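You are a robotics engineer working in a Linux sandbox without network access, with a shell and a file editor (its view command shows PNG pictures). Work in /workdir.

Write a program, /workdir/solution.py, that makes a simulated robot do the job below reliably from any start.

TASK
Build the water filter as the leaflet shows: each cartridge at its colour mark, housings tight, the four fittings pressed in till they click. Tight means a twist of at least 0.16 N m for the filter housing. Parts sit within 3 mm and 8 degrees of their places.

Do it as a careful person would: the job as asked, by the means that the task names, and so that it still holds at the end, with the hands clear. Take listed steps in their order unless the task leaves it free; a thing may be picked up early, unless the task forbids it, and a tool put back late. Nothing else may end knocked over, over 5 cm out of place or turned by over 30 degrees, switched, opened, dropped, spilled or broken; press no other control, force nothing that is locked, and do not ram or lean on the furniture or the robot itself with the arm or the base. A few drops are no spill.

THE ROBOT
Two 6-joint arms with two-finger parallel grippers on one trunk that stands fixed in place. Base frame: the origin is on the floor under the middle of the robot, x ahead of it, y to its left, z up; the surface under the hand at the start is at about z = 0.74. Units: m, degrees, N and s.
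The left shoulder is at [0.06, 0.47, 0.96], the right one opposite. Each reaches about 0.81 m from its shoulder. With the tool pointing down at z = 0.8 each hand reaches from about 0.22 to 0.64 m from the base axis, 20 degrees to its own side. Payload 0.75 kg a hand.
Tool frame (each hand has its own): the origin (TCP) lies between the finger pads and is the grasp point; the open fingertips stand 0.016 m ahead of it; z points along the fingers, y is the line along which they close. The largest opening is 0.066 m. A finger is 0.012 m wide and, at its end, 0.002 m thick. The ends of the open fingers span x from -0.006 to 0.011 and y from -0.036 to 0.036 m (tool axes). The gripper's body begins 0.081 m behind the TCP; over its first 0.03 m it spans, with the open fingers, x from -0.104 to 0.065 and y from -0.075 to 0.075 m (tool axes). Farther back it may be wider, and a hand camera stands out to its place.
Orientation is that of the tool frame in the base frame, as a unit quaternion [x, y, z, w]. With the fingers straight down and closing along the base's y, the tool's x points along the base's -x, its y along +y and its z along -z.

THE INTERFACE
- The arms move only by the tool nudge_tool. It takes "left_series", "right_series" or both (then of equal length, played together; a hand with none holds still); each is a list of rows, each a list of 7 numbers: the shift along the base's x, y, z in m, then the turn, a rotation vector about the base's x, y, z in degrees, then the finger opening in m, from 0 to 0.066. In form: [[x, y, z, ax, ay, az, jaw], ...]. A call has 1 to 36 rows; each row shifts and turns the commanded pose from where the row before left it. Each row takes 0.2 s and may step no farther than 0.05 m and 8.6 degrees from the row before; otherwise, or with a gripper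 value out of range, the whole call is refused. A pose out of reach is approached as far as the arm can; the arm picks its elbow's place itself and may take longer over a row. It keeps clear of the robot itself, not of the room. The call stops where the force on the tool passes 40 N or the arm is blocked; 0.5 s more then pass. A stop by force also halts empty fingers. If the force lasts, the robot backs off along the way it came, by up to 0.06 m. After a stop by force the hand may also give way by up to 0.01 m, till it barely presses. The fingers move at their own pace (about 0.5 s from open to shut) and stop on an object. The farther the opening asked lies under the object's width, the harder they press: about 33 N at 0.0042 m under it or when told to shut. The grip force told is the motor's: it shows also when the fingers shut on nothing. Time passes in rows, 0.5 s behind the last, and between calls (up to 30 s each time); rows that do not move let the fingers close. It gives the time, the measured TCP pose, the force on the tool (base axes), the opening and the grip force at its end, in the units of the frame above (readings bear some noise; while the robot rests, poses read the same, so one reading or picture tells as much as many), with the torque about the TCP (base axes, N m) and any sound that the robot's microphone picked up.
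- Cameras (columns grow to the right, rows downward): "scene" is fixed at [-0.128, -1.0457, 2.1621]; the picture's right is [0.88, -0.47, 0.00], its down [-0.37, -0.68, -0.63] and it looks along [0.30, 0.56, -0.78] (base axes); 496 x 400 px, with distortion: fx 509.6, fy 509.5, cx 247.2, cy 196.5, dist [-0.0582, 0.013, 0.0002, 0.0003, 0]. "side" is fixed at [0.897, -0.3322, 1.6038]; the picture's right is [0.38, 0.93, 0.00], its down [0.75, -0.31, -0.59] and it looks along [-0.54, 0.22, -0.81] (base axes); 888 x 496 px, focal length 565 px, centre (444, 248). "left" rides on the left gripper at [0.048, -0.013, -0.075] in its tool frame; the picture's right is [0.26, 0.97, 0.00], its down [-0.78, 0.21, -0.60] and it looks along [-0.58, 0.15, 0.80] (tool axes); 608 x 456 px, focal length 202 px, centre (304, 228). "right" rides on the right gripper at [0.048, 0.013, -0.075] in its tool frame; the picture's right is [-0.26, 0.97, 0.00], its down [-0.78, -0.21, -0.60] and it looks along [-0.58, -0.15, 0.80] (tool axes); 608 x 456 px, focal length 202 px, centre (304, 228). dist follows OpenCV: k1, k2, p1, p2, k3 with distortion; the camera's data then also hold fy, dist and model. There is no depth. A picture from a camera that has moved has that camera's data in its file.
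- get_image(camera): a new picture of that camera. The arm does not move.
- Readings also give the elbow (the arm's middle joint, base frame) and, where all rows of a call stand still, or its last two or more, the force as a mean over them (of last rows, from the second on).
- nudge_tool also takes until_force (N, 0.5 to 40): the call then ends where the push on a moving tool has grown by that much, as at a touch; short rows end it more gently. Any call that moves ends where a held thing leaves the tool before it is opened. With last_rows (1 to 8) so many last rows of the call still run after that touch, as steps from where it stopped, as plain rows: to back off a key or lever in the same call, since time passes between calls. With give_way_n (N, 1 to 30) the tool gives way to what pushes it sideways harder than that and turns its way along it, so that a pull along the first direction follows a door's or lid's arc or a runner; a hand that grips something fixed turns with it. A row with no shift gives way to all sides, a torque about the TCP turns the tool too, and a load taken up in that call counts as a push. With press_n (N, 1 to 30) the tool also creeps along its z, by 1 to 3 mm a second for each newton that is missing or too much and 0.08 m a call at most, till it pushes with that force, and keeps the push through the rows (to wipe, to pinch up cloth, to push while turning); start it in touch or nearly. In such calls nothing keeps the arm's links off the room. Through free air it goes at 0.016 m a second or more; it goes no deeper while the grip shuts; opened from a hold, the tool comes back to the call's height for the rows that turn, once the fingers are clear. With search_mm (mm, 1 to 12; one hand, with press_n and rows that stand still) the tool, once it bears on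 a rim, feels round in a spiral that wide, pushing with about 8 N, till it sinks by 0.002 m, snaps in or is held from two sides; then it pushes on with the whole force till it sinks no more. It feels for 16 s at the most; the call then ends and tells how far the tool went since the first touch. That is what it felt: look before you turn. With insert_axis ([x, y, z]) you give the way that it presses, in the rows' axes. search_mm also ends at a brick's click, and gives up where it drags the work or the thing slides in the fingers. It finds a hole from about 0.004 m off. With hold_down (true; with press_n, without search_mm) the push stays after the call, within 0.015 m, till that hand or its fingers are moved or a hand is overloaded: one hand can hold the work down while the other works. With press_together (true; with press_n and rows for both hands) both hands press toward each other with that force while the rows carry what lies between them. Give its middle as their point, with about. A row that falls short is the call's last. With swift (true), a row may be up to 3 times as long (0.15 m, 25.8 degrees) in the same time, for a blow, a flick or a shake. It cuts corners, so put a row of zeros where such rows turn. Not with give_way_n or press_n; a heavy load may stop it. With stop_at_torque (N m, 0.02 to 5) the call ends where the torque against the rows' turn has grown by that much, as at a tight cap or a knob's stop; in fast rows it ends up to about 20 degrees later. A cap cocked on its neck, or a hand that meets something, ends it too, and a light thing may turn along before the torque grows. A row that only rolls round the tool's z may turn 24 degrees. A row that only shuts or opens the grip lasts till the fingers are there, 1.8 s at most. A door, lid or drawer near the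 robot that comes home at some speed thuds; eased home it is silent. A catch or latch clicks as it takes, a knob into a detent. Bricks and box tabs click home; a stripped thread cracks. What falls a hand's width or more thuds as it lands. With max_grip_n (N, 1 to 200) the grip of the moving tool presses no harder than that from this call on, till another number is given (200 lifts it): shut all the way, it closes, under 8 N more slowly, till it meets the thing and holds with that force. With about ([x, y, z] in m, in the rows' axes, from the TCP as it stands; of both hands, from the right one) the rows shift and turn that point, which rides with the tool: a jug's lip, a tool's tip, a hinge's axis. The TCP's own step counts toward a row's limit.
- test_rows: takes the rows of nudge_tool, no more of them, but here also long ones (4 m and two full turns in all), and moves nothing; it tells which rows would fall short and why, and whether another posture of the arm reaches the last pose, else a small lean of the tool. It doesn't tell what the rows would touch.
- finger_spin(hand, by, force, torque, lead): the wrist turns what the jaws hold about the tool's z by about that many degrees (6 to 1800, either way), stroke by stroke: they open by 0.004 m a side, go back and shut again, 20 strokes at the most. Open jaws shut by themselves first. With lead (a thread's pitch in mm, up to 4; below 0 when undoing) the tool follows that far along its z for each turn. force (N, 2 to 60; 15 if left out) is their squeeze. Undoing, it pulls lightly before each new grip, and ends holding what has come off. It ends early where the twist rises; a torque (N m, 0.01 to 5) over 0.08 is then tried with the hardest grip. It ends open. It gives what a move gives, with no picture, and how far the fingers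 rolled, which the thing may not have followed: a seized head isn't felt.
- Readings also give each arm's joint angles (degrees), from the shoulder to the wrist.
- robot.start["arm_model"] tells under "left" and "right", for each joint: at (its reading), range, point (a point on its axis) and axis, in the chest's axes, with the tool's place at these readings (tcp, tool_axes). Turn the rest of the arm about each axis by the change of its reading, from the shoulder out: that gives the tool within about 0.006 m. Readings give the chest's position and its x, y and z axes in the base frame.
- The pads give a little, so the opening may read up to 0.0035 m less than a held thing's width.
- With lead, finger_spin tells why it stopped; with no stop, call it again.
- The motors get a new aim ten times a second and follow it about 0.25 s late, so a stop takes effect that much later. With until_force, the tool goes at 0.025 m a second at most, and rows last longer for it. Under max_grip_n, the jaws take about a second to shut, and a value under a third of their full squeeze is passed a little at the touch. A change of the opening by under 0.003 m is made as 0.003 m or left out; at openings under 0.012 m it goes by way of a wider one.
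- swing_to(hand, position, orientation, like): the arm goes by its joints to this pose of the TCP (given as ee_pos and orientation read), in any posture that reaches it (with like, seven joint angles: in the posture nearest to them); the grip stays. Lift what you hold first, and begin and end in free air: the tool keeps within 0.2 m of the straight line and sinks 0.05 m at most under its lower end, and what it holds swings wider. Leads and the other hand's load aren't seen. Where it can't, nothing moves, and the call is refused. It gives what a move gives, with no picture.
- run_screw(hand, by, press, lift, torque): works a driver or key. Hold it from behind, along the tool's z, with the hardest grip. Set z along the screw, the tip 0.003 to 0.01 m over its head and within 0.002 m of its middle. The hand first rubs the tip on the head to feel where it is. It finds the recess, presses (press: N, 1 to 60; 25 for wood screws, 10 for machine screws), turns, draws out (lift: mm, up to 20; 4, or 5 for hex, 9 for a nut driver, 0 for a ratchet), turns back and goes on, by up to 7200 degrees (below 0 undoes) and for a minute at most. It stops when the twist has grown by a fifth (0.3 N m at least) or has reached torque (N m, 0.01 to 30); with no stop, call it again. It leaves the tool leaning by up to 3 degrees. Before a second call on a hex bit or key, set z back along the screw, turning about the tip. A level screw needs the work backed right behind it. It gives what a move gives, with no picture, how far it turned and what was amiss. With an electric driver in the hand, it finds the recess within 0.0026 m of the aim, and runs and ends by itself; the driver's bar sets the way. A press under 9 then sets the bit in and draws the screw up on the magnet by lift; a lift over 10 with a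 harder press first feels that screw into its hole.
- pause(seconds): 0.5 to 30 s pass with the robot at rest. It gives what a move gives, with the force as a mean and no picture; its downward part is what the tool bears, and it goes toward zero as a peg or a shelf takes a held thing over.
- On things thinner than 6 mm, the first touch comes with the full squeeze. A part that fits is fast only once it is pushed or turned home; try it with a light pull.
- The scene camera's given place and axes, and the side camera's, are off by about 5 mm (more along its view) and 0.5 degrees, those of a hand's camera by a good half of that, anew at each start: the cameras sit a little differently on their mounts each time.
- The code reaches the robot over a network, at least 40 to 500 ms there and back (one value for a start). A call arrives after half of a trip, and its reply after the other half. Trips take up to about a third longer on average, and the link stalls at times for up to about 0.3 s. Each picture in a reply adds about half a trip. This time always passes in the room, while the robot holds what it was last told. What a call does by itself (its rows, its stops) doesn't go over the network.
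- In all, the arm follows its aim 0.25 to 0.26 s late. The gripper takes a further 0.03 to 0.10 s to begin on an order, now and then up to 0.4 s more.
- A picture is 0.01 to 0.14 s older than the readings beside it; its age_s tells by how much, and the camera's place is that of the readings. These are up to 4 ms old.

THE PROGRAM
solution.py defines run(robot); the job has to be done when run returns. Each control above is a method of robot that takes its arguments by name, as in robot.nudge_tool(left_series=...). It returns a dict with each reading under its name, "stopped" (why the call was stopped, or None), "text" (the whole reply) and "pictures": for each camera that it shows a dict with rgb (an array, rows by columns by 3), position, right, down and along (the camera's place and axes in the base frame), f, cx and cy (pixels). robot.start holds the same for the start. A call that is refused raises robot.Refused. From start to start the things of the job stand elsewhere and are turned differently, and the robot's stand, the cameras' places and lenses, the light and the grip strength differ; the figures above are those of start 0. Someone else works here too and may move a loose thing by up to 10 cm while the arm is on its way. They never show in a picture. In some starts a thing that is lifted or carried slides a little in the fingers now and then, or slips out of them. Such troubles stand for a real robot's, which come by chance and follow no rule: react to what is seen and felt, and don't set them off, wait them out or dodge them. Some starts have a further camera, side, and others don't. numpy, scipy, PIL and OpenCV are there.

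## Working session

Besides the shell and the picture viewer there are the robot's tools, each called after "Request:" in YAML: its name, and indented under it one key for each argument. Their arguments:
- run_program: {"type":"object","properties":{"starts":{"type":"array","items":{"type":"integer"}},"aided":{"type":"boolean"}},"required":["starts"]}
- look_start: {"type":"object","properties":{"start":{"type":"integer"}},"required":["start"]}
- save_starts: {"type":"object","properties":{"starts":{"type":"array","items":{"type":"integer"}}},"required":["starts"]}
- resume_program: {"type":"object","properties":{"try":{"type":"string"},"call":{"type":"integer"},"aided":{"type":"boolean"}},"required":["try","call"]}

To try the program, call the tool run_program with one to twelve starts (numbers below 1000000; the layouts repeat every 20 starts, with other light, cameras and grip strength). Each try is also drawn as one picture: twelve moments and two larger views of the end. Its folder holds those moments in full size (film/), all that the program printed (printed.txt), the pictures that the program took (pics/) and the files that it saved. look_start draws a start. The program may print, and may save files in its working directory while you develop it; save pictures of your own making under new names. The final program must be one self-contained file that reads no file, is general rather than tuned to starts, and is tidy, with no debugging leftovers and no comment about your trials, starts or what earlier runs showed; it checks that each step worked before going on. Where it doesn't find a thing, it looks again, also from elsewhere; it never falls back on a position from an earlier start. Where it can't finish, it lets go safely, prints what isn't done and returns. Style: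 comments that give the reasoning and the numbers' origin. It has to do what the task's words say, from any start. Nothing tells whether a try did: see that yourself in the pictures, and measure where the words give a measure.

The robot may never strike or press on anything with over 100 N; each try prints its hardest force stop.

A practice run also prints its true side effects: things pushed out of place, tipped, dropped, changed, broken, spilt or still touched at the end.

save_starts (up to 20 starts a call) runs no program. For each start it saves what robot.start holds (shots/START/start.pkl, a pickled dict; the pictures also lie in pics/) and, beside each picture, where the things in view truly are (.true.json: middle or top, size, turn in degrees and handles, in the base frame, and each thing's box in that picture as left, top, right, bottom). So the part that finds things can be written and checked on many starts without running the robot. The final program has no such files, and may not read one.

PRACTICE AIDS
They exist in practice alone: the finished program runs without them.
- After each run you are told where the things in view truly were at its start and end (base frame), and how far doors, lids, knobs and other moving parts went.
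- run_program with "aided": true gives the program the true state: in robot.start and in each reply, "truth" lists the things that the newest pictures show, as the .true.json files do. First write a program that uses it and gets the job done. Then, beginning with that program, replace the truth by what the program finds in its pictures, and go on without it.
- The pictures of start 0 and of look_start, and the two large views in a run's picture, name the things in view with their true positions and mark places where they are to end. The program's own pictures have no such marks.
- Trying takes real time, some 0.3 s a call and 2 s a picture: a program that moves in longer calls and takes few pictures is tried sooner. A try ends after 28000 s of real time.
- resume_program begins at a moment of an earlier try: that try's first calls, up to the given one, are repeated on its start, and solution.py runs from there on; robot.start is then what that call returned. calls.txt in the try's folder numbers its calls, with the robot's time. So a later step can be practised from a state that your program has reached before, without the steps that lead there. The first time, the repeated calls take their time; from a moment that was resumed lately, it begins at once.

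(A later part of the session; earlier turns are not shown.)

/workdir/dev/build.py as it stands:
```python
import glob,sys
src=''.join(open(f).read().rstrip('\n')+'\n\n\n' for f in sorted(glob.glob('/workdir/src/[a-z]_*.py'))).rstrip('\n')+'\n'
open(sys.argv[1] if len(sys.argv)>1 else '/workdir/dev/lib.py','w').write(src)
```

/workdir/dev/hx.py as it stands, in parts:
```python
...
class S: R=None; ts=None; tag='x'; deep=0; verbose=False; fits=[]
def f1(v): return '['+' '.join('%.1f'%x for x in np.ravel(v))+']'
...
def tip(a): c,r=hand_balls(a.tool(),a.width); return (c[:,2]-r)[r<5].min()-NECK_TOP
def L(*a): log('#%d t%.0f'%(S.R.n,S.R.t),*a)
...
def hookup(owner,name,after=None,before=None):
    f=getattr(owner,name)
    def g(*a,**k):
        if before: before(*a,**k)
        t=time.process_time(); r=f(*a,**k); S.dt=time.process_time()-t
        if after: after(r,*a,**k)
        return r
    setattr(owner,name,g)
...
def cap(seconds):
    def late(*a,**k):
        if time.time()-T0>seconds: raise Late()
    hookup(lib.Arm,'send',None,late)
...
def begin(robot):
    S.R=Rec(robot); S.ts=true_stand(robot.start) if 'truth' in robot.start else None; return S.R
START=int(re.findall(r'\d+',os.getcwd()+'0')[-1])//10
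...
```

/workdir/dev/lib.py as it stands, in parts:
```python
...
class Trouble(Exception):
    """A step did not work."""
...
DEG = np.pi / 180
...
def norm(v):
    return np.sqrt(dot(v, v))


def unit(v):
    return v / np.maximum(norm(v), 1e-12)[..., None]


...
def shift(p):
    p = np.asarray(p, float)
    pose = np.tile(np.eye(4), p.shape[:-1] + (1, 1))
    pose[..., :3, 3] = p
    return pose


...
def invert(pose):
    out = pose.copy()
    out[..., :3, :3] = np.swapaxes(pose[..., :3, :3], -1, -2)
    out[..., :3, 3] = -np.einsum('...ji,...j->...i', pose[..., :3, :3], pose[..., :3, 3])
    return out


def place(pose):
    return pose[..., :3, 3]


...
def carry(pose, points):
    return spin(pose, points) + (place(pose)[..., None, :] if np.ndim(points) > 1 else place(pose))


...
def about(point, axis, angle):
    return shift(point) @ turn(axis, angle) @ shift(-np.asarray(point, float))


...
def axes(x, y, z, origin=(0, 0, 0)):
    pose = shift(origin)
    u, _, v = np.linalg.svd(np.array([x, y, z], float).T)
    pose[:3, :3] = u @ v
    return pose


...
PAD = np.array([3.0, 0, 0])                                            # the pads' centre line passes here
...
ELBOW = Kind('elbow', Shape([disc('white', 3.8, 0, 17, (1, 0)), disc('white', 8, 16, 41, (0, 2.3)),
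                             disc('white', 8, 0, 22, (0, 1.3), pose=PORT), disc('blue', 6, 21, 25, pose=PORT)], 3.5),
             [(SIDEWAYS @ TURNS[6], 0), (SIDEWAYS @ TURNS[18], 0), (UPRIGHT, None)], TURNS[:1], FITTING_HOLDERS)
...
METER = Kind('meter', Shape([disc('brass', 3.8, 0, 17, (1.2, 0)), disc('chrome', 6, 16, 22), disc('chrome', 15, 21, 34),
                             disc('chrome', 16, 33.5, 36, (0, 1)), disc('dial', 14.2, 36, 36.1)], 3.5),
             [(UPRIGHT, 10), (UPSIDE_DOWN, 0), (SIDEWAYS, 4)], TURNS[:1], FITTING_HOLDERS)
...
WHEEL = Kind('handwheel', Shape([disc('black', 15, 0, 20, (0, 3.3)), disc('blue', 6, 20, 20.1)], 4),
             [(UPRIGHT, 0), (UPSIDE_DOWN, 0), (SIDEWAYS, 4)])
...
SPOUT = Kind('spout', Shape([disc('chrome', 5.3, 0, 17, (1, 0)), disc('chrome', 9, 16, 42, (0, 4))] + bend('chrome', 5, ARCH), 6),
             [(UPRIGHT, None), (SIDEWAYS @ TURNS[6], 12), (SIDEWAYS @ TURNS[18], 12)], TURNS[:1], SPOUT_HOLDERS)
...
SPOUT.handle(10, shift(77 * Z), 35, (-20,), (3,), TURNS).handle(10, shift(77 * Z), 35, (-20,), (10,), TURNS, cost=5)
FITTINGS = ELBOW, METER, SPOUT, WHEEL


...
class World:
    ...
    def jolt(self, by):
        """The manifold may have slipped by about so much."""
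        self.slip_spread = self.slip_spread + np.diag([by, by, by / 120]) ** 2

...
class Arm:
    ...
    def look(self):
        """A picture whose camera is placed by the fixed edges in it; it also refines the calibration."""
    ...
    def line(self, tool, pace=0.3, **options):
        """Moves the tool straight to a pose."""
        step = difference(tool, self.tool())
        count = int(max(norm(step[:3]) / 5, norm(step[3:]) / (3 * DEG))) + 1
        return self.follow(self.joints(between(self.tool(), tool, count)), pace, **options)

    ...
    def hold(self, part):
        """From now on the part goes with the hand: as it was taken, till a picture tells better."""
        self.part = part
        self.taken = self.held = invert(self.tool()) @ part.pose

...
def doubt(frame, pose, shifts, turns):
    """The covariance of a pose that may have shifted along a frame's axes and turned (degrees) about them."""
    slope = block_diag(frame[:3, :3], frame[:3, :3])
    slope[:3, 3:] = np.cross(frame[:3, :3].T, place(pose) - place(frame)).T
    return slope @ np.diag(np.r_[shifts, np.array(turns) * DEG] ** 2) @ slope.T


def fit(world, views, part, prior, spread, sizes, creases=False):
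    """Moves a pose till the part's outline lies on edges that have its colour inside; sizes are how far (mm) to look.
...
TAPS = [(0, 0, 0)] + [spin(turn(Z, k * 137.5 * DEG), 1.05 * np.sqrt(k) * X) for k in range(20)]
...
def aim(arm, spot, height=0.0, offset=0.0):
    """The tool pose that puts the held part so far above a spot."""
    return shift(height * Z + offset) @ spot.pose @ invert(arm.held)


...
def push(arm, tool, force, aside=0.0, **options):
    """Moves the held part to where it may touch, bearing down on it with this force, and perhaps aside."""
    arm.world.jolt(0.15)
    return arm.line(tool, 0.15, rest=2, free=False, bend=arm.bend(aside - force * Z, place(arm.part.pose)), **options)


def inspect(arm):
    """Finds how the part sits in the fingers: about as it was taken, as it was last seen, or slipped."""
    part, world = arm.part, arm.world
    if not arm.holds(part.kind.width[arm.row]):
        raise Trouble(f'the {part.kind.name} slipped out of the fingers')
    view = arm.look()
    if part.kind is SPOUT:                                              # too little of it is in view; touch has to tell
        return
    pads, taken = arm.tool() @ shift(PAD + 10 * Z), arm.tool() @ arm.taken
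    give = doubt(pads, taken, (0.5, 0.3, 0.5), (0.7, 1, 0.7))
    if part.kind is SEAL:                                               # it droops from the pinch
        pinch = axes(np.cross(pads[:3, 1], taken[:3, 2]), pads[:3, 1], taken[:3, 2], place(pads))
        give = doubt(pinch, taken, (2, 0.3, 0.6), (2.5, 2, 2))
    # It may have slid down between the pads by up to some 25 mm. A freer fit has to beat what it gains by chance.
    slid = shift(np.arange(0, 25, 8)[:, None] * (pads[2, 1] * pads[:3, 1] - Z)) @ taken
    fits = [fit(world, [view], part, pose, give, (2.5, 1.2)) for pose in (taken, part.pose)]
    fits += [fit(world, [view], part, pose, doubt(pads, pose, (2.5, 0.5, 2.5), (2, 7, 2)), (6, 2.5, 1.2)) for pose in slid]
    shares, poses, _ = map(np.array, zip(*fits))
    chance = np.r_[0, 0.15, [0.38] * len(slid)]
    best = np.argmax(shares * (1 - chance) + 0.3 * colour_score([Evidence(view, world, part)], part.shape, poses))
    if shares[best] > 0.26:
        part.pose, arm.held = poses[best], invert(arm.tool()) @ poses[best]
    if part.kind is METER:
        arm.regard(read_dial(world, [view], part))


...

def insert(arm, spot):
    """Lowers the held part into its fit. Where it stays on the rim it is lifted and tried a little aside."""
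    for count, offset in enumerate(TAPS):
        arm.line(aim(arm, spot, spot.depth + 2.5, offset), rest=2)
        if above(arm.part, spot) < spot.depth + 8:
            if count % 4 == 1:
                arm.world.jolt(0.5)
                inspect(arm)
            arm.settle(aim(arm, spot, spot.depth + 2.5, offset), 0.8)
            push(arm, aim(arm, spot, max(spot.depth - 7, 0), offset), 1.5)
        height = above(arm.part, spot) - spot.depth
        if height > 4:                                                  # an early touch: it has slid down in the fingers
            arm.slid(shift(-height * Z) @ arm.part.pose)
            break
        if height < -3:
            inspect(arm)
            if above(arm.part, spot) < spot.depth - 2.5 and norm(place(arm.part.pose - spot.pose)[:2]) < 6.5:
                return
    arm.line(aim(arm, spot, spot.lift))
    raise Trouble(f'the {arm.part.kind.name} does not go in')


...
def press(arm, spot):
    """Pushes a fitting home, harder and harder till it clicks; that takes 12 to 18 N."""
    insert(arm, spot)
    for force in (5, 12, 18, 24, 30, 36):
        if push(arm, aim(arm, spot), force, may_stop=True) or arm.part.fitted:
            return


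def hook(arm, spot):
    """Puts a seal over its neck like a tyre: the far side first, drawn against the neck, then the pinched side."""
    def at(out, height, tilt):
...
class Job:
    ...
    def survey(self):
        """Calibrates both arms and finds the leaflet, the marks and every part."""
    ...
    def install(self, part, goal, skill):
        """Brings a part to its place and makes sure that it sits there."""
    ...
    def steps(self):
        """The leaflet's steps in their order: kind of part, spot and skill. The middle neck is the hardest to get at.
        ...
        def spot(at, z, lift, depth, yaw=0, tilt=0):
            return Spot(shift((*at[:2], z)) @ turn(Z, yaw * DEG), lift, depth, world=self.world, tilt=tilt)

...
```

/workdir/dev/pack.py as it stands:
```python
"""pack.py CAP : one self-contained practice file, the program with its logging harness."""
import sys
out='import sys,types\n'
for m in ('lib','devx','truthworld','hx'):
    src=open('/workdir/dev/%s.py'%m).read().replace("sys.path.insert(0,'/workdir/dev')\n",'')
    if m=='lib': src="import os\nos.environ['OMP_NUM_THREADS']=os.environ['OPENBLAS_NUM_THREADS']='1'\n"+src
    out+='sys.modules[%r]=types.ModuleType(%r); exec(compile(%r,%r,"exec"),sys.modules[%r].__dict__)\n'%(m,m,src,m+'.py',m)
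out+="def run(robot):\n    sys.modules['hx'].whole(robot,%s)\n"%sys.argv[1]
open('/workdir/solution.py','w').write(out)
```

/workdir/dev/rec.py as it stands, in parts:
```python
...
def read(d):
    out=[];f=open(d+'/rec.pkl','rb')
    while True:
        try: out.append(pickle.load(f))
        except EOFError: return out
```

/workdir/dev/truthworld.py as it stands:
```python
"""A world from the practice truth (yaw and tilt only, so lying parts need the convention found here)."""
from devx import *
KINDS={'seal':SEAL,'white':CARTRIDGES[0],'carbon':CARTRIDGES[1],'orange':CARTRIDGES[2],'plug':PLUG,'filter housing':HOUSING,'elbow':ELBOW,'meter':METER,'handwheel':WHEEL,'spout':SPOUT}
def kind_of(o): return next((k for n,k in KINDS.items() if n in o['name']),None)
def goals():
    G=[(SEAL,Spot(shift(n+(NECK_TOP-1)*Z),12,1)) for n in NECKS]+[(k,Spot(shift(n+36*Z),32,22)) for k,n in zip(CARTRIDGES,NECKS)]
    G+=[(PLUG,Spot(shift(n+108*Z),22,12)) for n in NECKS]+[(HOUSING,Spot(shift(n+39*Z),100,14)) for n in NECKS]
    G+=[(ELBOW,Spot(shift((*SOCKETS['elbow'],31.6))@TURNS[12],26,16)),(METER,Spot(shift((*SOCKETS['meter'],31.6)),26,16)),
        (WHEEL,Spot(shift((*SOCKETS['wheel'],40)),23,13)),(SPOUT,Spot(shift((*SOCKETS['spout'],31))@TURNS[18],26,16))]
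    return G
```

View /workdir/spoutreg.png

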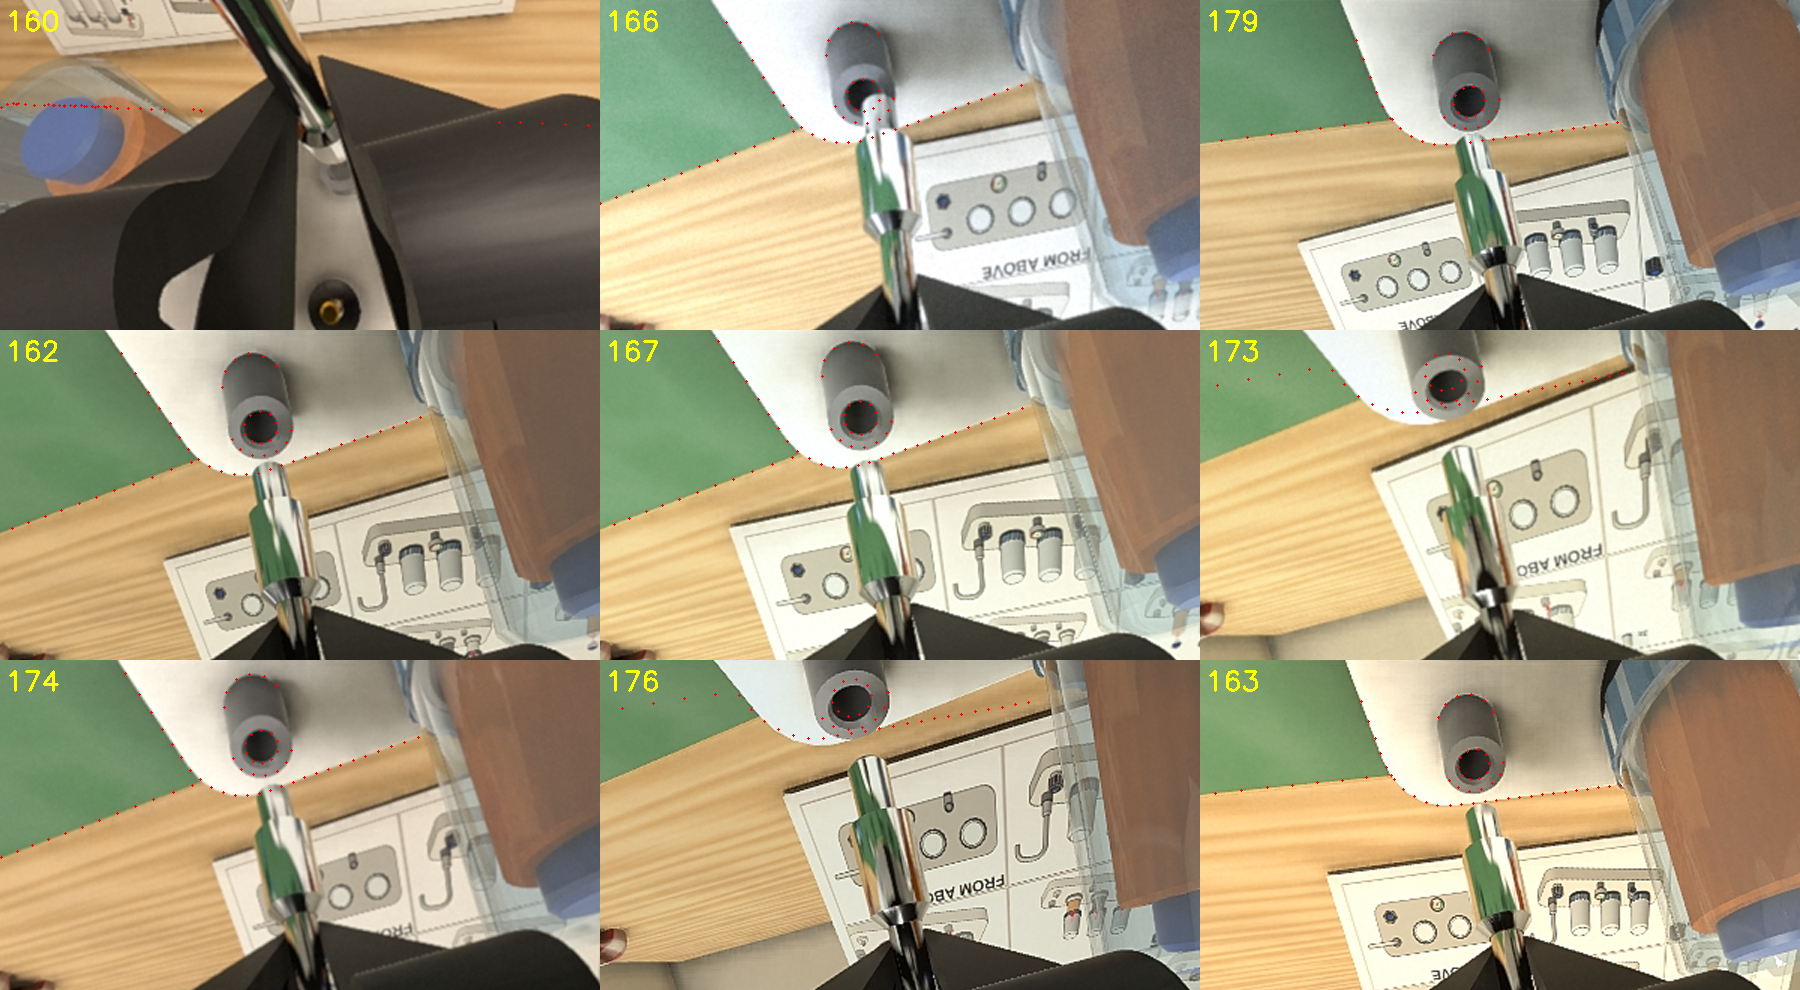

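```bash
cd /workdir && python3 - <<'E'
import glob
def sub(old,new):
    hit=[f for f in glob.glob('src/*.py') if old in open(f).read()]
    assert len(hit)==1,(old,hit)
    s=open(hit[0]).read(); assert s.count(old)==1; open(hit[0],'w').write(s.replace(old,new))
sub('''    if part.kind is SPOUT:                                              # too little of it is in view; touch has to tell
''','''    if part.kind is SPOUT:                                              # chrome is only gone by once a touch has failed
''')
sub('''def insert(arm, spot):
    """Lowers the held part into its fit. Where it stays on the rim it is lifted and tried a little aside."""
    for count, offset in enumerate(TAPS):
''','''def withdraw(arm, spot):
    """Lifts the held part off its fit. The spout is then sighted: a tap pivots it on the pinch, 57 mm above its tip."""
    arm.line(aim(arm, spot, spot.lift), rest=2)
    part = arm.part
    if part.kind is SPOUT:
        arm.world.jolt(0.5)
        view, tool = arm.look(), arm.tool()
        pinch = axes(np.cross(tool[:3, 1], part.pose[:3, 2]), tool[:3, 1], part.pose[:3, 2], carry(tool, PAD + 3 * Z))
        fits = []
        for pitch, drop in product(range(-18, 19, 6), (0, 7)):
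            guess = about(place(pinch), tool[:3, 1], pitch * DEG) @ part.pose @ shift(-drop * Z)
            share, pose, _ = fit(arm.world, [view], part, guess, doubt(pinch, guess, (1.2, 0.7, 3), (2, 2.5, 1)), (5, 2.5, 1.2))
            fits.append((share * (1 - 0.012 * abs(pitch) - 0.02 * drop), pose))     # a big change has to beat chance
        share, pose = max(fits, key=lambda one: one[0])
        if share > 0.26:
            part.pose, arm.held = pose, invert(tool) @ pose


def insert(arm, spot):
    """Lowers the held part into its fit. Where it stays on the rim it is lifted and tried a little aside."""
    for count, offset in enumerate(TAPS):
        if count and arm.part.kind is SPOUT:
            withdraw(arm, spot)
''')
sub('''    arm.line(aim(arm, spot, spot.lift))
    raise Trouble(f'the {arm.part.kind.name} does not go in')''','''    withdraw(arm, spot)
    raise Trouble(f'the {arm.part.kind.name} does not go in')''')
sub('''        if push(arm, aim(arm, spot), force, may_stop=True) or arm.part.fitted:
            return
''','''        if push(arm, aim(arm, spot), force, may_stop=True) or arm.part.fitted:
            break
    if arm.part.kind is SPOUT and not arm.part.fitted:                  # it may be beside its socket, and would topple
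        withdraw(arm, spot)
        raise Trouble('the spout did not click')
''')
sub('''FITTINGS = ELBOW, METER, SPOUT, WHEEL
''','''SPOUT.cost += 3 * (SPOUT.grasps[:, 0, 2, 0] > 0)                       # from above the fingers, the camera misses the stem
FITTINGS = ELBOW, METER, SPOUT, WHEEL
''')
E
cat >> dev/hx.py <<'E'
def spout(robot,seconds):
    """The spout alone, with a wrong idea of how it sits in the hand."""
    install(); cap(seconds); S.tag='survey'; S.done=False
    errs={0:(2.5,0,0),6:(-3,1,0),19:(0,-3,0),3:(0,3,0),13:(-2,-2,0),2:(3,2,0)}
    job=lib.Job(begin(robot)); job.survey()
    def spoil(a,spot):
        if not S.done:
            S.done=True; e=np.array(errs[START%20],float); pinch=carry(a.part.pose,57*Z)
            pose=about(pinch,unit(np.cross(-Z,e)),norm(e)/57)@a.part.pose; S.true=a.held
            a.part.pose=pose; a.hold(a.part); L('  SPOILED',e)
    hookup(lib,'insert',None,spoil)
    def after(r,a,spot):
        d=invert(S.true)@a.held; L('  withdrew best %.2f'%max(S.fits),'vs first grasp',f1(place(d)),f1(Rotation.from_matrix(d[:3,:3]).as_rotvec()/DEG),'tip-spot',f1(place(a.part.pose-spot.pose)))
    hookup(lib,'withdraw',after)
    hookup(lib,'fit',lambda r,*a,**k:S.all.append(r[0])); S.all=[]
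    hookup(lib,'withdraw',lambda r,*a:L('   shares',np.round(S.all[-14:],2).tolist()))
    steps(job,[14])
E
grep -n "^def stopovers" -A22 solution.py | grep -n "Spot("; grep -n "def line" -A14 solution.py; grep -n "def send" -A42 solution.py | grep -n "fitted\|return\|snap\|heard"; python3 dev/build.py solution_new.py && python3 dev/build.py && python3 dev/pack.py 540 && sed -i "s/sys.modules\['hx'\].whole(robot,540)/sys.modules['hx'].spout(robot,540)/" solution.py && tail -2 solution.py && grep -c withdraw dev/lib.py && python3 -c "
import solution,sys; print(sys.modules['lib'].SPOUT.cost[[158,193]])"; grep -n "^START" dev/hx.py
```

```text
17:1142-            spot, points = Spot(shift(drop * Z) @ pose, cost=cost + drop, drop=drop), carry(pose, kind.shape.skin)
987:    def line(self, tool, pace=0.3, **options):
988-        """Moves the tool straight to a pose."""
989-        step = difference(tool, self.tool())
990-        count = int(max(norm(step[:3]) / 5, norm(step[3:]) / (3 * DEG))) + 1
991-        return self.follow(self.joints(between(self.tool(), tool, count)), pace, **options)
992-
993-    def settle(self, tool, within, weights=(1, 1, 0.4)):
994-        """Moves again while the scatter leaves a miss; its upright part matters less."""
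995-        for _ in range(3):
996-            if norm((place(tool) - place(self.tool())) * weights) > within:
997-                self.line(tool, rest=2)
998-
999-    def relax(self):
1000-        """The next move first takes away what the aims push with."""
1001-        self.queue([self.aim_for(self.q, 0)] * 2)
6:931-            if 'snap' in str(self.reply.get('heard')) and self.part and self.part.kind in FITTINGS:
7:932-                self.part.fitted = True
8:933-            if 'pop' in str(self.reply.get('heard')):
15:940-                return True
16:941-        return False
def run(robot):
    sys.modules['hx'].spout(robot,540)
4
[0.18 3.34]
112:START=int(re.findall(r'\d+',os.getcwd()+'0')[-1])//10
```

```bash
cd /workdir && sed -i "s/errs\[START%20\]/errs.get(START%20,(2.5,-2,0))/" dev/hx.py && python3 dev/pack.py 540 && sed -i "s/sys.modules\['hx'\].whole(robot,540)/sys.modules['hx'].spout(robot,540)/" solution.py && python3 -c "import solution" && grep -n "holders" solution_new.py | head -8; grep -n "Spot(.*depth\|Spot(.*top" solution_new.py
```

```text
546:    def __init__(self, name, shape, rests, symmetry=TURNS, holders=()):
547:        self.name, self.shape, self.rests, self.symmetry, self.holders = name, shape, rests, symmetry, holders
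610:            [(UPRIGHT, 4), (UPSIDE_DOWN, 0), (SIDEWAYS, 3), (turn(Y, 56 * DEG), None)], holders=PLUG_HOLDERS)
1133:        if kind.holders and (not rests or rng.random() < 0.3):
1134:            spot = holder_spot(world, kind.holders[rng.integers(len(kind.holders))], yaw)
1505:                      [standing(world, holder, yaw) for holder in part.kind.holders
1633:    start, stem = arm.tool(), bool(arm.part.kind.holders) and arm.part.pose[2, 2] > 0.9
2154:            return Spot(shift((*at[:2], z)) @ turn(Z, yaw * DEG), lift, depth, world=self.world, tilt=tilt)
2181:                    arm.line(aim(arm, Spot(resting(self.world, arm.part.shape, arm.part.pose))), may_stop=True, until_force=15)
```

Request:
run_program:
  starts: [160,166,179,163,173,162]
  aided: true

```text
start 160: the program ran to its end; ended at 182 s after 67 calls; force stops 0; side effects: none; picture: runs/039_start160/film.png
truly, at the start (base frame, m): housing seal middle [0.321, -0.002, 0.765], turned -90.0 degrees; white sediment cartridge middle [0.425, 0.189, 0.793], turned 14.0 degrees; blue end plug middle [0.3, 0.262, 0.763], turned -130.0 degrees; housing seal middle [0.321, -0.09, 0.765], turned -90.0 degrees; black carbon cartridge middle [0.409, 0.321, 0.793], turned 151.0 degrees; blue end plug middle [0.364, 0.055, 0.763], turned -105.0 degrees; housing seal middle [0.321, -0.178, 0.765], turned -90.0 degrees; orange scale cartridge middle [0.431, 0.128, 0.793], turned -18.0 degrees; blue end plug middle [0.387, 0.249, 0.763], turned 130.0 degrees; filter housing middle [0.504, 0.13, 0.779], turned -89.0 degrees; filter housing middle [0.539, 0.252, 0.779], turned -1.0 degrees; filter housing middle [0.469, -0.311, 0.779], turned 57.0 degrees; chrome spout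 middle [0.511, -0.43, 0.822], turned -90.0 degrees; black handwheel middle [0.386, -0.117, 0.761], turned -110.0 degrees; inlet elbow middle [0.326, -0.454, 0.759], turned 94.0 degrees; flow meter middle [0.367, -0.317, 0.769], turned 68.0 degrees
truly, at the end (base frame, m): housing seal middle [0.321, -0.002, 0.765], turned -90.0 degrees; white sediment cartridge middle [0.425, 0.189, 0.793], turned 14.0 degrees; blue end plug middle [0.3, 0.262, 0.763], turned -130.0 degrees; housing seal middle [0.321, -0.09, 0.765], turned -90.0 degrees; black carbon cartridge middle [0.409, 0.321, 0.793], turned 151.0 degrees; blue end plug middle [0.364, 0.055, 0.763], turned -105.0 degrees; housing seal middle [0.321, -0.178, 0.765], turned -90.0 degrees; orange scale cartridge middle [0.431, 0.128, 0.793], turned -18.0 degrees; blue end plug middle [0.387, 0.249, 0.763], turned 130.0 degrees; filter housing middle [0.504, 0.13, 0.779], turned -89.0 degrees; filter housing middle [0.539, 0.252, 0.779], turned -1.0 degrees; filter housing middle [0.469, -0.311, 0.779], turned 57.0 degrees; chrome spout middle [0.523, -0.253, 0.856], turned -92.0 degrees; black handwheel middle [0.386, -0.117, 0.761], turned -110.0 degrees; inlet elbow middle [0.326, -0.454, 0.759], turned 94.0 degrees; flow meter middle [0.367, -0.317, 0.769], turned 68.0 degrees

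start 166: the program ran to its end; ended at 186 s after 69 calls; force stops 0; side effects: none; picture: runs/039_start166/film.png
truly, at the start (base frame, m): housing seal middle [0.371, 0.148, 0.765], turned -90.0 degrees; white sediment cartridge middle [0.52, 0.377, 0.793], turned -94.0 degrees; blue end plug middle [0.412, 0.367, 0.763], turned -79.0 degrees; housing seal middle [0.371, 0.06, 0.765], turned -90.0 degrees; black carbon cartridge middle [0.469, 0.449, 0.793], turned -96.0 degrees; blue end plug middle [0.466, 0.33, 0.763], turned -108.0 degrees; housing seal middle [0.371, -0.028, 0.765], turned -90.0 degrees; orange scale cartridge middle [0.437, 0.262, 0.793], turned 158.0 degrees; blue end plug middle [0.337, 0.397, 0.763], turned -8.0 degrees; filter housing middle [0.584, 0.296, 0.779], turned -2.0 degrees; filter housing middle [0.612, 0.391, 0.778], turned 76.0 degrees; filter housing middle [0.561, -0.165, 0.8], turned -90.0 degrees; chrome spout middle [0.561, -0.28, 0.822], turned -90.0 degrees; black handwheel middle [0.318, -0.231, 0.755], turned 26.0 degrees; inlet elbow middle [0.503, -0.183, 0.759], turned 71.0 degrees; flow meter middle [0.405, -0.306, 0.769], turned 162.0 degrees
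truly, at the end (base frame, m): housing seal middle [0.371, 0.148, 0.765], turned -90.0 degrees; white sediment cartridge middle [0.52, 0.377, 0.793], turned -94.0 degrees; blue end plug middle [0.412, 0.367, 0.763], turned -79.0 degrees; housing seal middle [0.371, 0.06, 0.765], turned -90.0 degrees; black carbon cartridge middle [0.469, 0.449, 0.793], turned -96.0 degrees; blue end plug middle [0.466, 0.33, 0.763], turned -108.0 degrees; housing seal middle [0.371, -0.028, 0.765], turned -90.0 degrees; orange scale cartridge middle [0.437, 0.262, 0.793], turned 158.0 degrees; blue end plug middle [0.337, 0.397, 0.763], turned -8.0 degrees; filter housing middle [0.584, 0.296, 0.779], turned -2.0 degrees; filter housing middle [0.612, 0.391, 0.778], turned 76.0 degrees; filter housing middle [0.561, -0.165, 0.8], turned -90.0 degrees; chrome spout middle [0.573, -0.103, 0.856], turned -92.0 degrees; black handwheel middle [0.318, -0.231, 0.755], turned 26.0 degrees; inlet elbow middle [0.503, -0.183, 0.759], turned 71.0 degrees; flow meter middle [0.405, -0.306, 0.769], turned 162.0 degrees

start 179: the program ran to its end; ended at 200 s after 71 calls; force stops 0; side effects: none; picture: runs/039_start179/film.png
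truly, at the start (base frame, m): housing seal middle [0.421, 0.048, 0.765], turned -90.0 degrees; white sediment cartridge middle [0.5, 0.26, 0.793], turned -10.0 degrees; blue end plug middle [0.385, 0.173, 0.763], turned 0.0 degrees; housing seal middle [0.421, -0.04, 0.765], turned -90.0 degrees; black carbon cartridge middle [0.406, 0.369, 0.793], turned -15.0 degrees; blue end plug middle [0.442, 0.192, 0.763], turned 33.0 degrees; housing seal middle [0.421, -0.128, 0.765], turned -90.0 degrees; orange scale cartridge middle [0.531, 0.202, 0.793], turned -11.0 degrees; blue end plug middle [0.394, 0.266, 0.763], turned -111.0 degrees; filter housing middle [0.646, 0.217, 0.778], turned 67.0 degrees; filter housing middle [0.611, 0.285, 0.8], turned -90.0 degrees; filter housing middle [0.611, -0.265, 0.8], turned -90.0 degrees; chrome spout middle [0.611, -0.38, 0.822], turned -90.0 degrees; black handwheel middle [0.487, -0.132, 0.761], turned -6.0 degrees; inlet elbow middle [0.451, -0.369, 0.759], turned -172.0 degrees; flow meter middle [0.522, -0.315, 0.769], turned 113.0 degrees
truly, at the end (base frame, m): housing seal middle [0.421, 0.048, 0.765], turned -90.0 degrees; white sediment cartridge middle [0.5, 0.26, 0.793], turned -10.0 degrees; blue end plug middle [0.385, 0.173, 0.763], turned 0.0 degrees; housing seal middle [0.421, -0.04, 0.765], turned -90.0 degrees; black carbon cartridge middle [0.406, 0.369, 0.793], turned -15.0 degrees; blue end plug middle [0.442, 0.192, 0.763], turned 33.0 degrees; housing seal middle [0.421, -0.128, 0.765], turned -90.0 degrees; orange scale cartridge middle [0.531, 0.202, 0.793], turned -11.0 degrees; blue end plug middle [0.394, 0.266, 0.763], turned -111.0 degrees; filter housing middle [0.646, 0.217, 0.777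], turned 69.0 degrees; filter housing middle [0.611, 0.285, 0.8], turned -90.0 degrees; filter housing middle [0.611, -0.265, 0.8], turned -90.0 degrees; chrome spout middle [0.623, -0.203, 0.856], turned -92.0 degrees; black handwheel middle [0.487, -0.132, 0.761], turned -6.0 degrees; inlet elbow middle [0.451, -0.369, 0.759], turned -172.0 degrees; flow meter middle [0.522, -0.315, 0.769], turned 113.0 degrees

start 163: the program ran to its end; ended at 196 s after 72 calls; force stops 0; side effects: none; picture: runs/039_start163/film.png
truly, at the start (base frame, m): housing seal middle [0.421, -0.002, 0.765], turned -90.0 degrees; white sediment cartridge middle [0.507, 0.183, 0.793], turned -52.0 degrees; blue end plug middle [0.445, 0.161, 0.763], turned 156.0 degrees; housing seal middle [0.421, -0.09, 0.765], turned -90.0 degrees; black carbon cartridge middle [0.528, 0.276, 0.793], turned 28.0 degrees; blue end plug middle [0.496, 0.043, 0.763], turned -154.0 degrees; housing seal middle [0.421, -0.178, 0.765], turned -90.0 degrees; orange scale cartridge middle [0.389, 0.122, 0.793], turned 115.0 degrees; blue end plug middle [0.399, 0.216, 0.763], turned 118.0 degrees; filter housing middle [0.611, 0.135, 0.8], turned -90.0 degrees; filter housing middle [0.613, 0.231, 0.779], turned 36.0 degrees; filter housing middle [0.722, -0.319, 0.768], turned 28.0 degrees; chrome spout middle [0.611, -0.43, 0.822], turned -90.0 degrees; black handwheel middle [0.559, -0.392, 0.761], turned -35.0 degrees; inlet elbow middle [0.504, -0.073, 0.759], turned -157.0 degrees; flow meter middle [0.482, -0.14, 0.769], turned -9.0 degrees
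truly, at the end (base frame, m): housing seal middle [0.421, -0.002, 0.765], turned -90.0 degrees; white sediment cartridge middle [0.507, 0.183, 0.793], turned -52.0 degrees; blue end plug middle [0.445, 0.161, 0.763], turned 156.0 degrees; housing seal middle [0.421, -0.09, 0.765], turned -90.0 degrees; black carbon cartridge middle [0.528, 0.276, 0.793], turned 28.0 degrees; blue end plug middle [0.496, 0.043, 0.763], turned -154.0 degrees; housing seal middle [0.421, -0.178, 0.765], turned -90.0 degrees; orange scale cartridge middle [0.389, 0.122, 0.793], turned 115.0 degrees; blue end plug middle [0.399, 0.216, 0.763], turned 118.0 degrees; filter housing middle [0.611, 0.135, 0.8], turned -90.0 degrees; filter housing middle [0.613, 0.231, 0.779], turned 36.0 degrees; filter housing middle [0.722, -0.319, 0.768], turned 28.0 degrees; chrome spout middle [0.621, -0.252, 0.856], turned -96.0 degrees; black handwheel middle [0.559, -0.392, 0.761], turned -35.0 degrees; inlet elbow middle [0.504, -0.073, 0.759], turned -157.0 degrees; flow meter middle [0.482, -0.14, 0.769], turned -9.0 degrees

start 173: the program ran to its end; ended at 258 s after 101 calls; force stops 0; side effects: none; picture: runs/039_start173/film.png
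truly, at the start (base frame, m): housing seal middle [0.371, 0.198, 0.765], turned -90.0 degrees; white sediment cartridge middle [0.427, 0.408, 0.793], turned -99.0 degrees; blue end plug middle [0.432, 0.274, 0.763], turned 102.0 degrees; housing seal middle [0.371, 0.11, 0.765], turned -90.0 degrees; black carbon cartridge middle [0.348, 0.487, 0.793], turned 11.0 degrees; blue end plug middle [0.677, 0.4, 0.752], turned 171.0 degrees; housing seal middle [0.371, 0.022, 0.765], turned -90.0 degrees; orange scale cartridge middle [0.382, 0.328, 0.793], turned -100.0 degrees; blue end plug middle [0.363, 0.406, 0.763], turned 75.0 degrees; filter housing middle [0.552, 0.343, 0.779], turned -20.0 degrees; filter housing middle [0.561, 0.435, 0.8], turned -90.0 degrees; filter housing middle [0.561, -0.115, 0.8], turned -90.0 degrees; chrome spout middle [0.561, -0.23, 0.822], turned -90.0 degrees; black handwheel middle [0.35, -0.069, 0.761], turned 9.0 degrees; inlet elbow middle [0.503, -0.268, 0.759], turned -90.0 degrees; flow meter middle [0.476, -0.18, 0.769], turned 179.0 degrees
truly, at the end (base frame, m): housing seal middle [0.371, 0.198, 0.765], turned -90.0 degrees; white sediment cartridge middle [0.427, 0.408, 0.793], turned -99.0 degrees; blue end plug middle [0.432, 0.274, 0.763], turned 102.0 degrees; housing seal middle [0.371, 0.11, 0.765], turned -90.0 degrees; black carbon cartridge middle [0.348, 0.487, 0.793], turned 11.0 degrees; blue end plug middle [0.677, 0.4, 0.752], turned 171.0 degrees; housing seal middle [0.371, 0.022, 0.765], turned -90.0 degrees; orange scale cartridge middle [0.382, 0.328, 0.793], turned -100.0 degrees; blue end plug middle [0.363, 0.406, 0.763], turned 75.0 degrees; filter housing middle [0.552, 0.343, 0.779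], turned -20.0 degrees; filter housing middle [0.561, 0.435, 0.8], turned -90.0 degrees; filter housing middle [0.561, -0.115, 0.8], turned -90.0 degrees; chrome spout middle [0.609, -0.023, 0.781], turned -70.0 degrees; black handwheel middle [0.35, -0.069, 0.761], turned 9.0 degrees; inlet elbow middle [0.502, -0.268, 0.759], turned -90.0 degrees; flow meter middle [0.476, -0.18, 0.769], turned 179.0 degrees

start 162: the program ran to its end; ended at 189 s after 71 calls; force stops 0; side effects: none; picture: runs/039_start162/film.png
truly, at the start (base frame, m): housing seal middle [0.321, 0.148, 0.765], turned -90.0 degrees; white sediment cartridge middle [0.44, 0.374, 0.793], turned -171.0 degrees; blue end plug middle [0.363, 0.207, 0.763], turned 105.0 degrees; housing seal middle [0.321, 0.06, 0.765], turned -90.0 degrees; black carbon cartridge middle [0.41, 0.538, 0.758], turned 0.0 degrees; blue end plug middle [0.636, 0.415, 0.752], turned -7.0 degrees; housing seal middle [0.321, -0.028, 0.765], turned -90.0 degrees; orange scale cartridge middle [0.408, 0.275, 0.793], turned -90.0 degrees; blue end plug middle [0.308, 0.346, 0.762], turned 22.0 degrees; filter housing middle [0.511, 0.285, 0.8], turned -90.0 degrees; filter housing middle [0.511, 0.385, 0.8], turned -90.0 degrees; filter housing middle [0.535, -0.163, 0.779], turned 48.0 degrees; chrome spout middle [0.511, -0.28, 0.822], turned -90.0 degrees; black handwheel middle [0.425, -0.249, 0.761], turned -24.0 degrees; inlet elbow middle [0.38, -0.034, 0.759], turned -171.0 degrees; flow meter middle [0.363, -0.088, 0.769], turned -8.0 degrees
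truly, at the end (base frame, m): housing seal middle [0.321, 0.148, 0.765], turned -90.0 degrees; white sediment cartridge middle [0.44, 0.374, 0.793], turned -171.0 degrees; blue end plug middle [0.363, 0.207, 0.763], turned 105.0 degrees; housing seal middle [0.321, 0.06, 0.765], turned -90.0 degrees; black carbon cartridge middle [0.41, 0.538, 0.758], turned 0.0 degrees; blue end plug middle [0.636, 0.415, 0.752], turned -7.0 degrees; housing seal middle [0.321, -0.028, 0.765], turned -90.0 degrees; orange scale cartridge middle [0.408, 0.275, 0.793], turned -90.0 degrees; blue end plug middle [0.308, 0.346, 0.762], turned 22.0 degrees; filter housing middle [0.511, 0.285, 0.8], turned -90.0 degrees; filter housing middle [0.511, 0.385, 0.8], turned -90.0 degrees; filter housing middle [0.535, -0.163, 0.779], turned 48.0 degrees; chrome spout middle [0.523, -0.103, 0.856], turned -92.0 degrees; black handwheel middle [0.425, -0.249, 0.761], turned -24.0 degrees; inlet elbow middle [0.38, -0.034, 0.759], turned -171.0 degrees; flow meter middle [0.363, -0.088, 0.769], turned -8.0 degrees
```

```bash
cd /workdir && cp solution_new.py solution.py; for f in runs/039_start*/log.txt; do echo == $f; grep -v "seek\|LOW\|inhand\|confirm\|stock" $f | cut -c1-170 | head -48; done
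```

```text
== runs/039_start160/log.txt
#40 t86 STEP spo14 [190.4 -338.9 70.8] tilt 4 wall 254
#48 t139   hunted spout q1.15 [190.2 -338.9 70.8] T-B[0.2 -1.5 0.2] t4/4 y-90/-90
#48 t139  route spout 1.8 right row 155  
#52 t154   hold w8.6 lean 42 T-B[1.2 -0.5 1.2] t3/4 y-90/-90
#54 t158   drew True calls 2 F [-0.4, 0.4, -3.0] off [-1.5 -0.6 25.3]
#55 t158  route spout 0.7 right row 155  
#58 t164   hold w8.6 lean 45 T-B[1.1 -1.4 0.7] t1/2 y-92/-92
#58 t164   SPOILED [2.5 0.  0. ]
#60 t167   push 1.5 err [1.1 -0.6 -2.0 0.0 -0.1 -0.0] T-B[1.0 -0.8 0.1] t2/0 y-92/-92 Fz2.2 
#62 t169   push 5 err [-0.2 -0.2 2.1 -0.0 -0.3 0.0] T-B[0.3 -1.3 -0.1] t0/0 y-92/-92 Fz9.7 
#63 t171   push 12 err [0.3 -0.1 2.0 -0.2 -0.0 -0.3] T-B[0.0 -1.4 -0.1] t0/0 y-92/-92 Fz16.7 
#64 t172   push 18 err [-0.0 -0.5 2.0 0.7 -0.0 -0.5] T-B[0.4 -0.9 0.4] t0/1 y-92/-92 Fz16.6 
#65 t174   sent r {'may_stop': True}  {'heard': 'snap'}
#65 t174   push 24 err [0.2 -0.5 1.0 0.7 0.1 -0.4] T-B[0.2 -0.8 0.4] t0/1 y-92/-92 Fz26.0 
#66 t178   let go
#66 t178 DONE spo14 in 92
#66 t178 CHECKPOINT 15
#67 t182 END cpu 60 wall 412
== runs/039_start162/log.txt
#40 t85 STEP spo14 [190.4 -338.9 70.8] tilt 4 wall 258
#49 t142   hunted spout q1.00 [190.1 -338.9 70.8] T-B[0.4 -1.5 0.2] t4/4 y-90/-90
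#49 t142  route spout 1.8 right row 157  
#56 t161   hold w8.6 lean 44 T-B[0.3 -0.8 1.2] t4/4 y-90/-90
#59 t166   drew True calls 3 F [0.3, 0.0, -3.3] off [-1.2 -0.5 24.9]
#60 t166  route spout 0.7 right row 157  
#62 t170   hold w8.6 lean 45 T-B[-0.1 -1.2 1.4] t2/4 y-92/-92
#62 t170   SPOILED [3. 2. 0.]
#64 t174   push 1.5 err [-0.2 1.3 -2.8 0.2 -0.1 0.2] T-B[-0.7 -0.7 1.9] t1/0 y-91/-92 Fz0.8 
#66 t176   push 5 err [0.4 0.3 1.8 0.2 -0.1 -0.0] T-B[-0.2 -1.7 0.3] t0/0 y-92/-92 Fz8.3 
#67 t177   push 12 err [0.4 0.2 1.7 0.3 -0.1 -0.1] T-B[-0.2 -1.6 0.4] t0/0 y-92/-92 Fz13.7 
#68 t179   push 18 err [0.5 0.3 1.6 0.3 -0.1 -0.1] T-B[-0.3 -1.7 0.5] t0/0 y-92/-92 Fz21.6 
#69 t180   sent r {'may_stop': True}  {'heard': 'snap'}
#69 t180   push 24 err [0.8 -0.1 0.6 0.4 0.1 -0.1] T-B[-0.7 -1.3 0.6] t0/0 y-92/-92 Fz25.9 
#70 t184   let go
#70 t184 DONE spo14 in 99
#70 t184 CHECKPOINT 15
#71 t189 END cpu 65 wall 431
== runs/039_start163/log.txt
#40 t88 STEP spo14 [190.2 -338.9 70.8] tilt 4 wall 247
#48 t143   hunted spout q0.91 [190.1 -338.9 70.8] T-B[0.3 -1.5 0.2] t4/4 y-90/-90
#48 t143  route spout 1.8 right row 156  
#54 t163   hold w8.5 lean 43 T-B[0.2 -0.8 1.2] t3/4 y-91/-90
#56 t167   drew True calls 2 F [-0.2, 0.6, -3.2] off [-1.4 -1.2 23.9]
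#57 t167  route spout 0.7 right row 156  
#60 t172   hold w8.5 lean 45 T-B[-1.4 0.3 -1.7] t2/3 y-96/-92
#60 t172   SPOILED [0. 3. 0.]
#64 t179   push 1.5 err [-0.3 0.2 -2.2 0.3 0.1 0.0] T-B[-2.6 0.4 -1.6] t1/0 y-96/-92 Fz1.8 
#66 t181   push 5 err [0.8 -0.3 4.7 -0.1 -0.5 -0.4] T-B[-2.3 -0.3 -2.7] t0/0 y-96/-92 Fz10.8 
#67 t183   push 12 err [1.1 -0.5 4.1 -0.2 -0.4 0.0] T-B[-2.9 -0.1 -2.2] t0/0 y-96/-92 Fz18.2 
#68 t184   push 18 err [0.6 -0.4 -0.4 0.1 -0.1 0.0] T-B[-2.4 -0.1 2.4] t0/0 y-96/-92 Fz20.0 
#69 t186   push 24 err [0.4 -0.5 -0.7 0.7 0.3 -0.2] T-B[-3.2 0.1 3.1] t0/1 y-96/-92 Fz20.7 
#70 t188   sent r {'may_stop': True}  {'heard': 'snap'}
#70 t188   push 30 err [0.8 -0.9 -2.1 0.9 0.3 -0.4] T-B[-2.5 0.5 3.6] t0/1 y-96/-92 Fz28.4 
#71 t192   let go
#71 t192 DONE spo14 in 104
#71 t192 CHECKPOINT 15
#72 t196 END cpu 67 wall 429
== runs/039_start166/log.txt
#40 t86 STEP spo14 [190.4 -338.9 70.8] tilt 4 wall 254
#48 t138   hunted spout q1.00 [190.4 -338.9 70.8] T-B[0.0 -1.5 0.2] t4/4 y-90/-89
#48 t138  route spout 2.0 right row 158  
#53 t155   hold w8.7 lean 45 T-B[-1.0 -1.4 0.3] t4/4 y-90/-89
#57 t162   drew True calls 4 F [4.1, 2.4, -3.6] off [-1.2 -0.4 23.2]
#58 t162  route spout 0.7 right row 158  
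#60 t166   hold w8.4 lean 45 T-B[-3.3 -1.5 -2.2] t1/3 y-92/-92
#60 t166   SPOILED [-3.  1.  0.]
#62 t171   push 1.5 err [-0.8 0.1 -1.3 -0.0 0.2 -0.1] T-B[-3.3 -1.5 -2.7] t3/0 y-92/-92 Fz1.3 
#64 t173   push 5 err [1.4 -0.2 4.3 0.0 -0.2 0.3] T-B[-1.6 -1.3 -2.3] t0/0 y-92/-92 Fz10.0 
#65 t174   push 12 err [1.5 -0.3 4.1 0.2 -0.3 -0.0] T-B[-1.5 -1.2 -2.0] t0/0 y-92/-92 Fz16.9 
#66 t176   push 18 err [1.4 -0.6 4.0 0.5 -0.3 -0.4] T-B[-2.3 -0.9 -1.8] t0/1 y-92/-92 Fz22.2 
#67 t178   sent r {'may_stop': True}  {'heard': 'snap'}
#67 t178   push 24 err [1.0 -0.4 -0.3 0.6 0.1 -0.3] T-B[-0.9 -1.0 1.6] t0/1 y-92/-92 Fz27.0 
#68 t181   let go
#68 t181 DONE spo14 in 95
#68 t181 CHECKPOINT 15
#69 t186 END cpu 65 wall 423
== runs/039_start173/log.txt
#40 t92 STEP spo14 [190.2 -338.9 70.8] tilt 4 wall 242
#49 t149   hunted spout q0.93 [190.1 -338.9 70.8] T-B[0.3 -1.5 0.2] t4/4 y-90/-90
#49 t149  route spout 2.2 right row 158  
#53 t170   hold w8.6 lean 45 T-B[2.3 -1.2 1.2] t3/4 y-89/-90
#56 t176   drew True calls 3 F [2.0, 1.6, -3.0] off [-0.0 -1.0 24.8]
#57 t176  route spout 0.8 right row 158  
#59 t180   hold w8.8 lean 45 T-B[0.4 -1.4 -0.5] t1/3 y-92/-92
#59 t180   SPOILED [-2. -2.  0.]
#63 t188   push 1.5 err [1.5 0.8 7.2 0.2 -0.9 -0.0] T-B[1.7 -1.1 0.9] t1/1 y-91/-92 Fz8.2 
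#65 t190   withdrew best 0.33 vs first grasp [2.7 2.4 -1.3] [1.0 -3.8 -0.2] tip-spot [3.9 -1.9 32.7]
#65 t190    shares [0.27, 0.27, 0.29, 0.3, 0.36, 0.31, 0.35, 0.27, 0.33, 0.23, 0.22, 0.25, 0.2, 0.23]
#69 t197   push 1.5 err [2.3 -0.9 5.1 0.3 -0.4 0.2] T-B[3.7 -2.8 1.1] t8/0 y-91/-92 Fz6.7 
#71 t199   withdrew best 0.45 vs first grasp [2.6 0.7 -3.6] [-0.2 -4.6 -0.2] tip-spot [-1.1 -0.5 32.2]
#71 t199    shares [0.3, 0.31, 0.32, 0.32, 0.33, 0.36, 0.45, 0.38, 0.45, 0.36, 0.44, 0.28, 0.22, 0.25]
#74 t205   push 1.5 err [0.4 -1.3 3.5 -0.5 -0.3 -0.1] T-B[4.5 -4.2 3.3] t9/1 y-91/-92 Fz5.6 
#76 t208   push 5 err [7.2 -3.4 10.3 0.3 -1.2 -0.5] T-B[8.1 -5.5 0.9] t19/1 y-91/-92 Fz12.3 
#77 t210   push 12 err [9.1 -4.4 8.9 0.3 -1.1 -0.3] T-B[9.2 -6.4 1.3] t21/1 y-92/-92 Fz16.8 
#78 t212   push 18 err [11.0 -6.6 6.0 1.2 -0.9 -1.2] T-B[9.7 -7.2 0.7] t25/1 y-92/-93 Fz22.1 
#79 t214   push 24 err [12.1 -7.3 4.7 1.4 -0.7 -1.1] T-B[10.4 -7.4 1.0] t27/2 y-94/-93 Fz25.5 
#80 t217   push 30 err [13.2 -8.5 3.8 2.0 -0.4 -1.6] T-B[9.5 -8.2 1.2] t29/2 y-96/-93 Fz30.4 
#81 t219   push 36 err [14.1 -9.7 3.0 2.7 -0.1 -2.1] T-B[8.9 -7.9 1.4] t31/3 y-99/-94 Fz32.4 
#83 t222   withdrew best 0.28 vs first grasp [2.6 0.7 -3.6] [-0.2 -4.6 -0.2] tip-spot [0.5 -0.7 36.8]
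#83 t222    shares [0.24, 0.21, 0.23, 0.2, 0.23, 0.24, 0.21, 0.24, 0.27, 0.22, 0.24, 0.28, 0.24, 0.19]
#83 t222 TROUBLE the spout did not click
#83 t222  recover
#92 t239   push 1.5 err [-1.7 -0.5 -4.4 -0.7 0.1 0.2] T-B[10.8 5.4 2.3] t27/1 y-37/-38 Fz0.8 
#94 t242   push 1 err [-0.3 -0.0 -2.2 -0.1 -0.1 0.3] T-B[11.4 5.9 2.1] t27/0 y-37/-38 Fz0.8 
#95 t246   let go
#95 t246 STEP spo14 [226.3 -150.5 106.0] tilt 0 wall 527
#95 t246  route spout 2.1 right row 158  
#101 t258 LATE
#101 t258 END cpu 64 wall 544
== runs/039_start179/log.txt
#40 t91 STEP spo14 [190.2 -338.9 70.8] tilt 4 wall 235
#48 t144   hunted spout q1.04 [190.4 -338.9 70.8] T-B[0.1 -1.5 0.2] t4/4 y-90/-89
#48 t144  route spout 1.9 right row 157  
#53 t164   hold w8.7 lean 44 T-B[0.1 -0.5 1.2] t3/4 y-90/-89
#56 t170   drew True calls 3 F [1.0, 0.1, -3.0] off [-1.5 -1.2 23.4]
#57 t170  route spout 0.7 right row 157  
#60 t177   hold w8.7 lean 45 T-B[-0.2 -1.4 -0.4] t1/3 y-92/-92
#60 t177   SPOILED [ 0. -3.  0.]
#64 t184   push 1.5 err [-0.8 -2.7 -4.2 -0.1 0.7 -0.4] T-B[-1.1 -1.8 -0.8] t3/1 y-92/-92 Fz1.9 
#66 t186   push 5 err [0.6 -0.6 1.8 0.0 -0.3 0.2] T-B[-0.5 0.1 0.2] t0/0 y-92/-92 Fz10.8 
#67 t188   push 12 err [0.7 -0.6 1.7 0.0 -0.3 0.2] T-B[-0.6 0.1 0.3] t0/0 y-92/-92 Fz16.2 
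#68 t189   push 18 err [0.7 -0.8 1.5 0.0 -0.1 -0.1] T-B[-0.6 -0.7 0.5] t0/0 y-92/-92 Fz20.7 
#69 t191   sent r {'may_stop': True}  {'heard': 'snap'}
#69 t191   push 24 err [0.9 -1.3 0.3 0.3 -0.0 -0.1] T-B[-0.8 -0.1 0.9] t0/0 y-92/-92 Fz28.6 
#70 t195   let go
#70 t195 DONE spo14 in 104
#70 t195 CHECKPOINT 15
#71 t200 END cpu 49 wall 430
```

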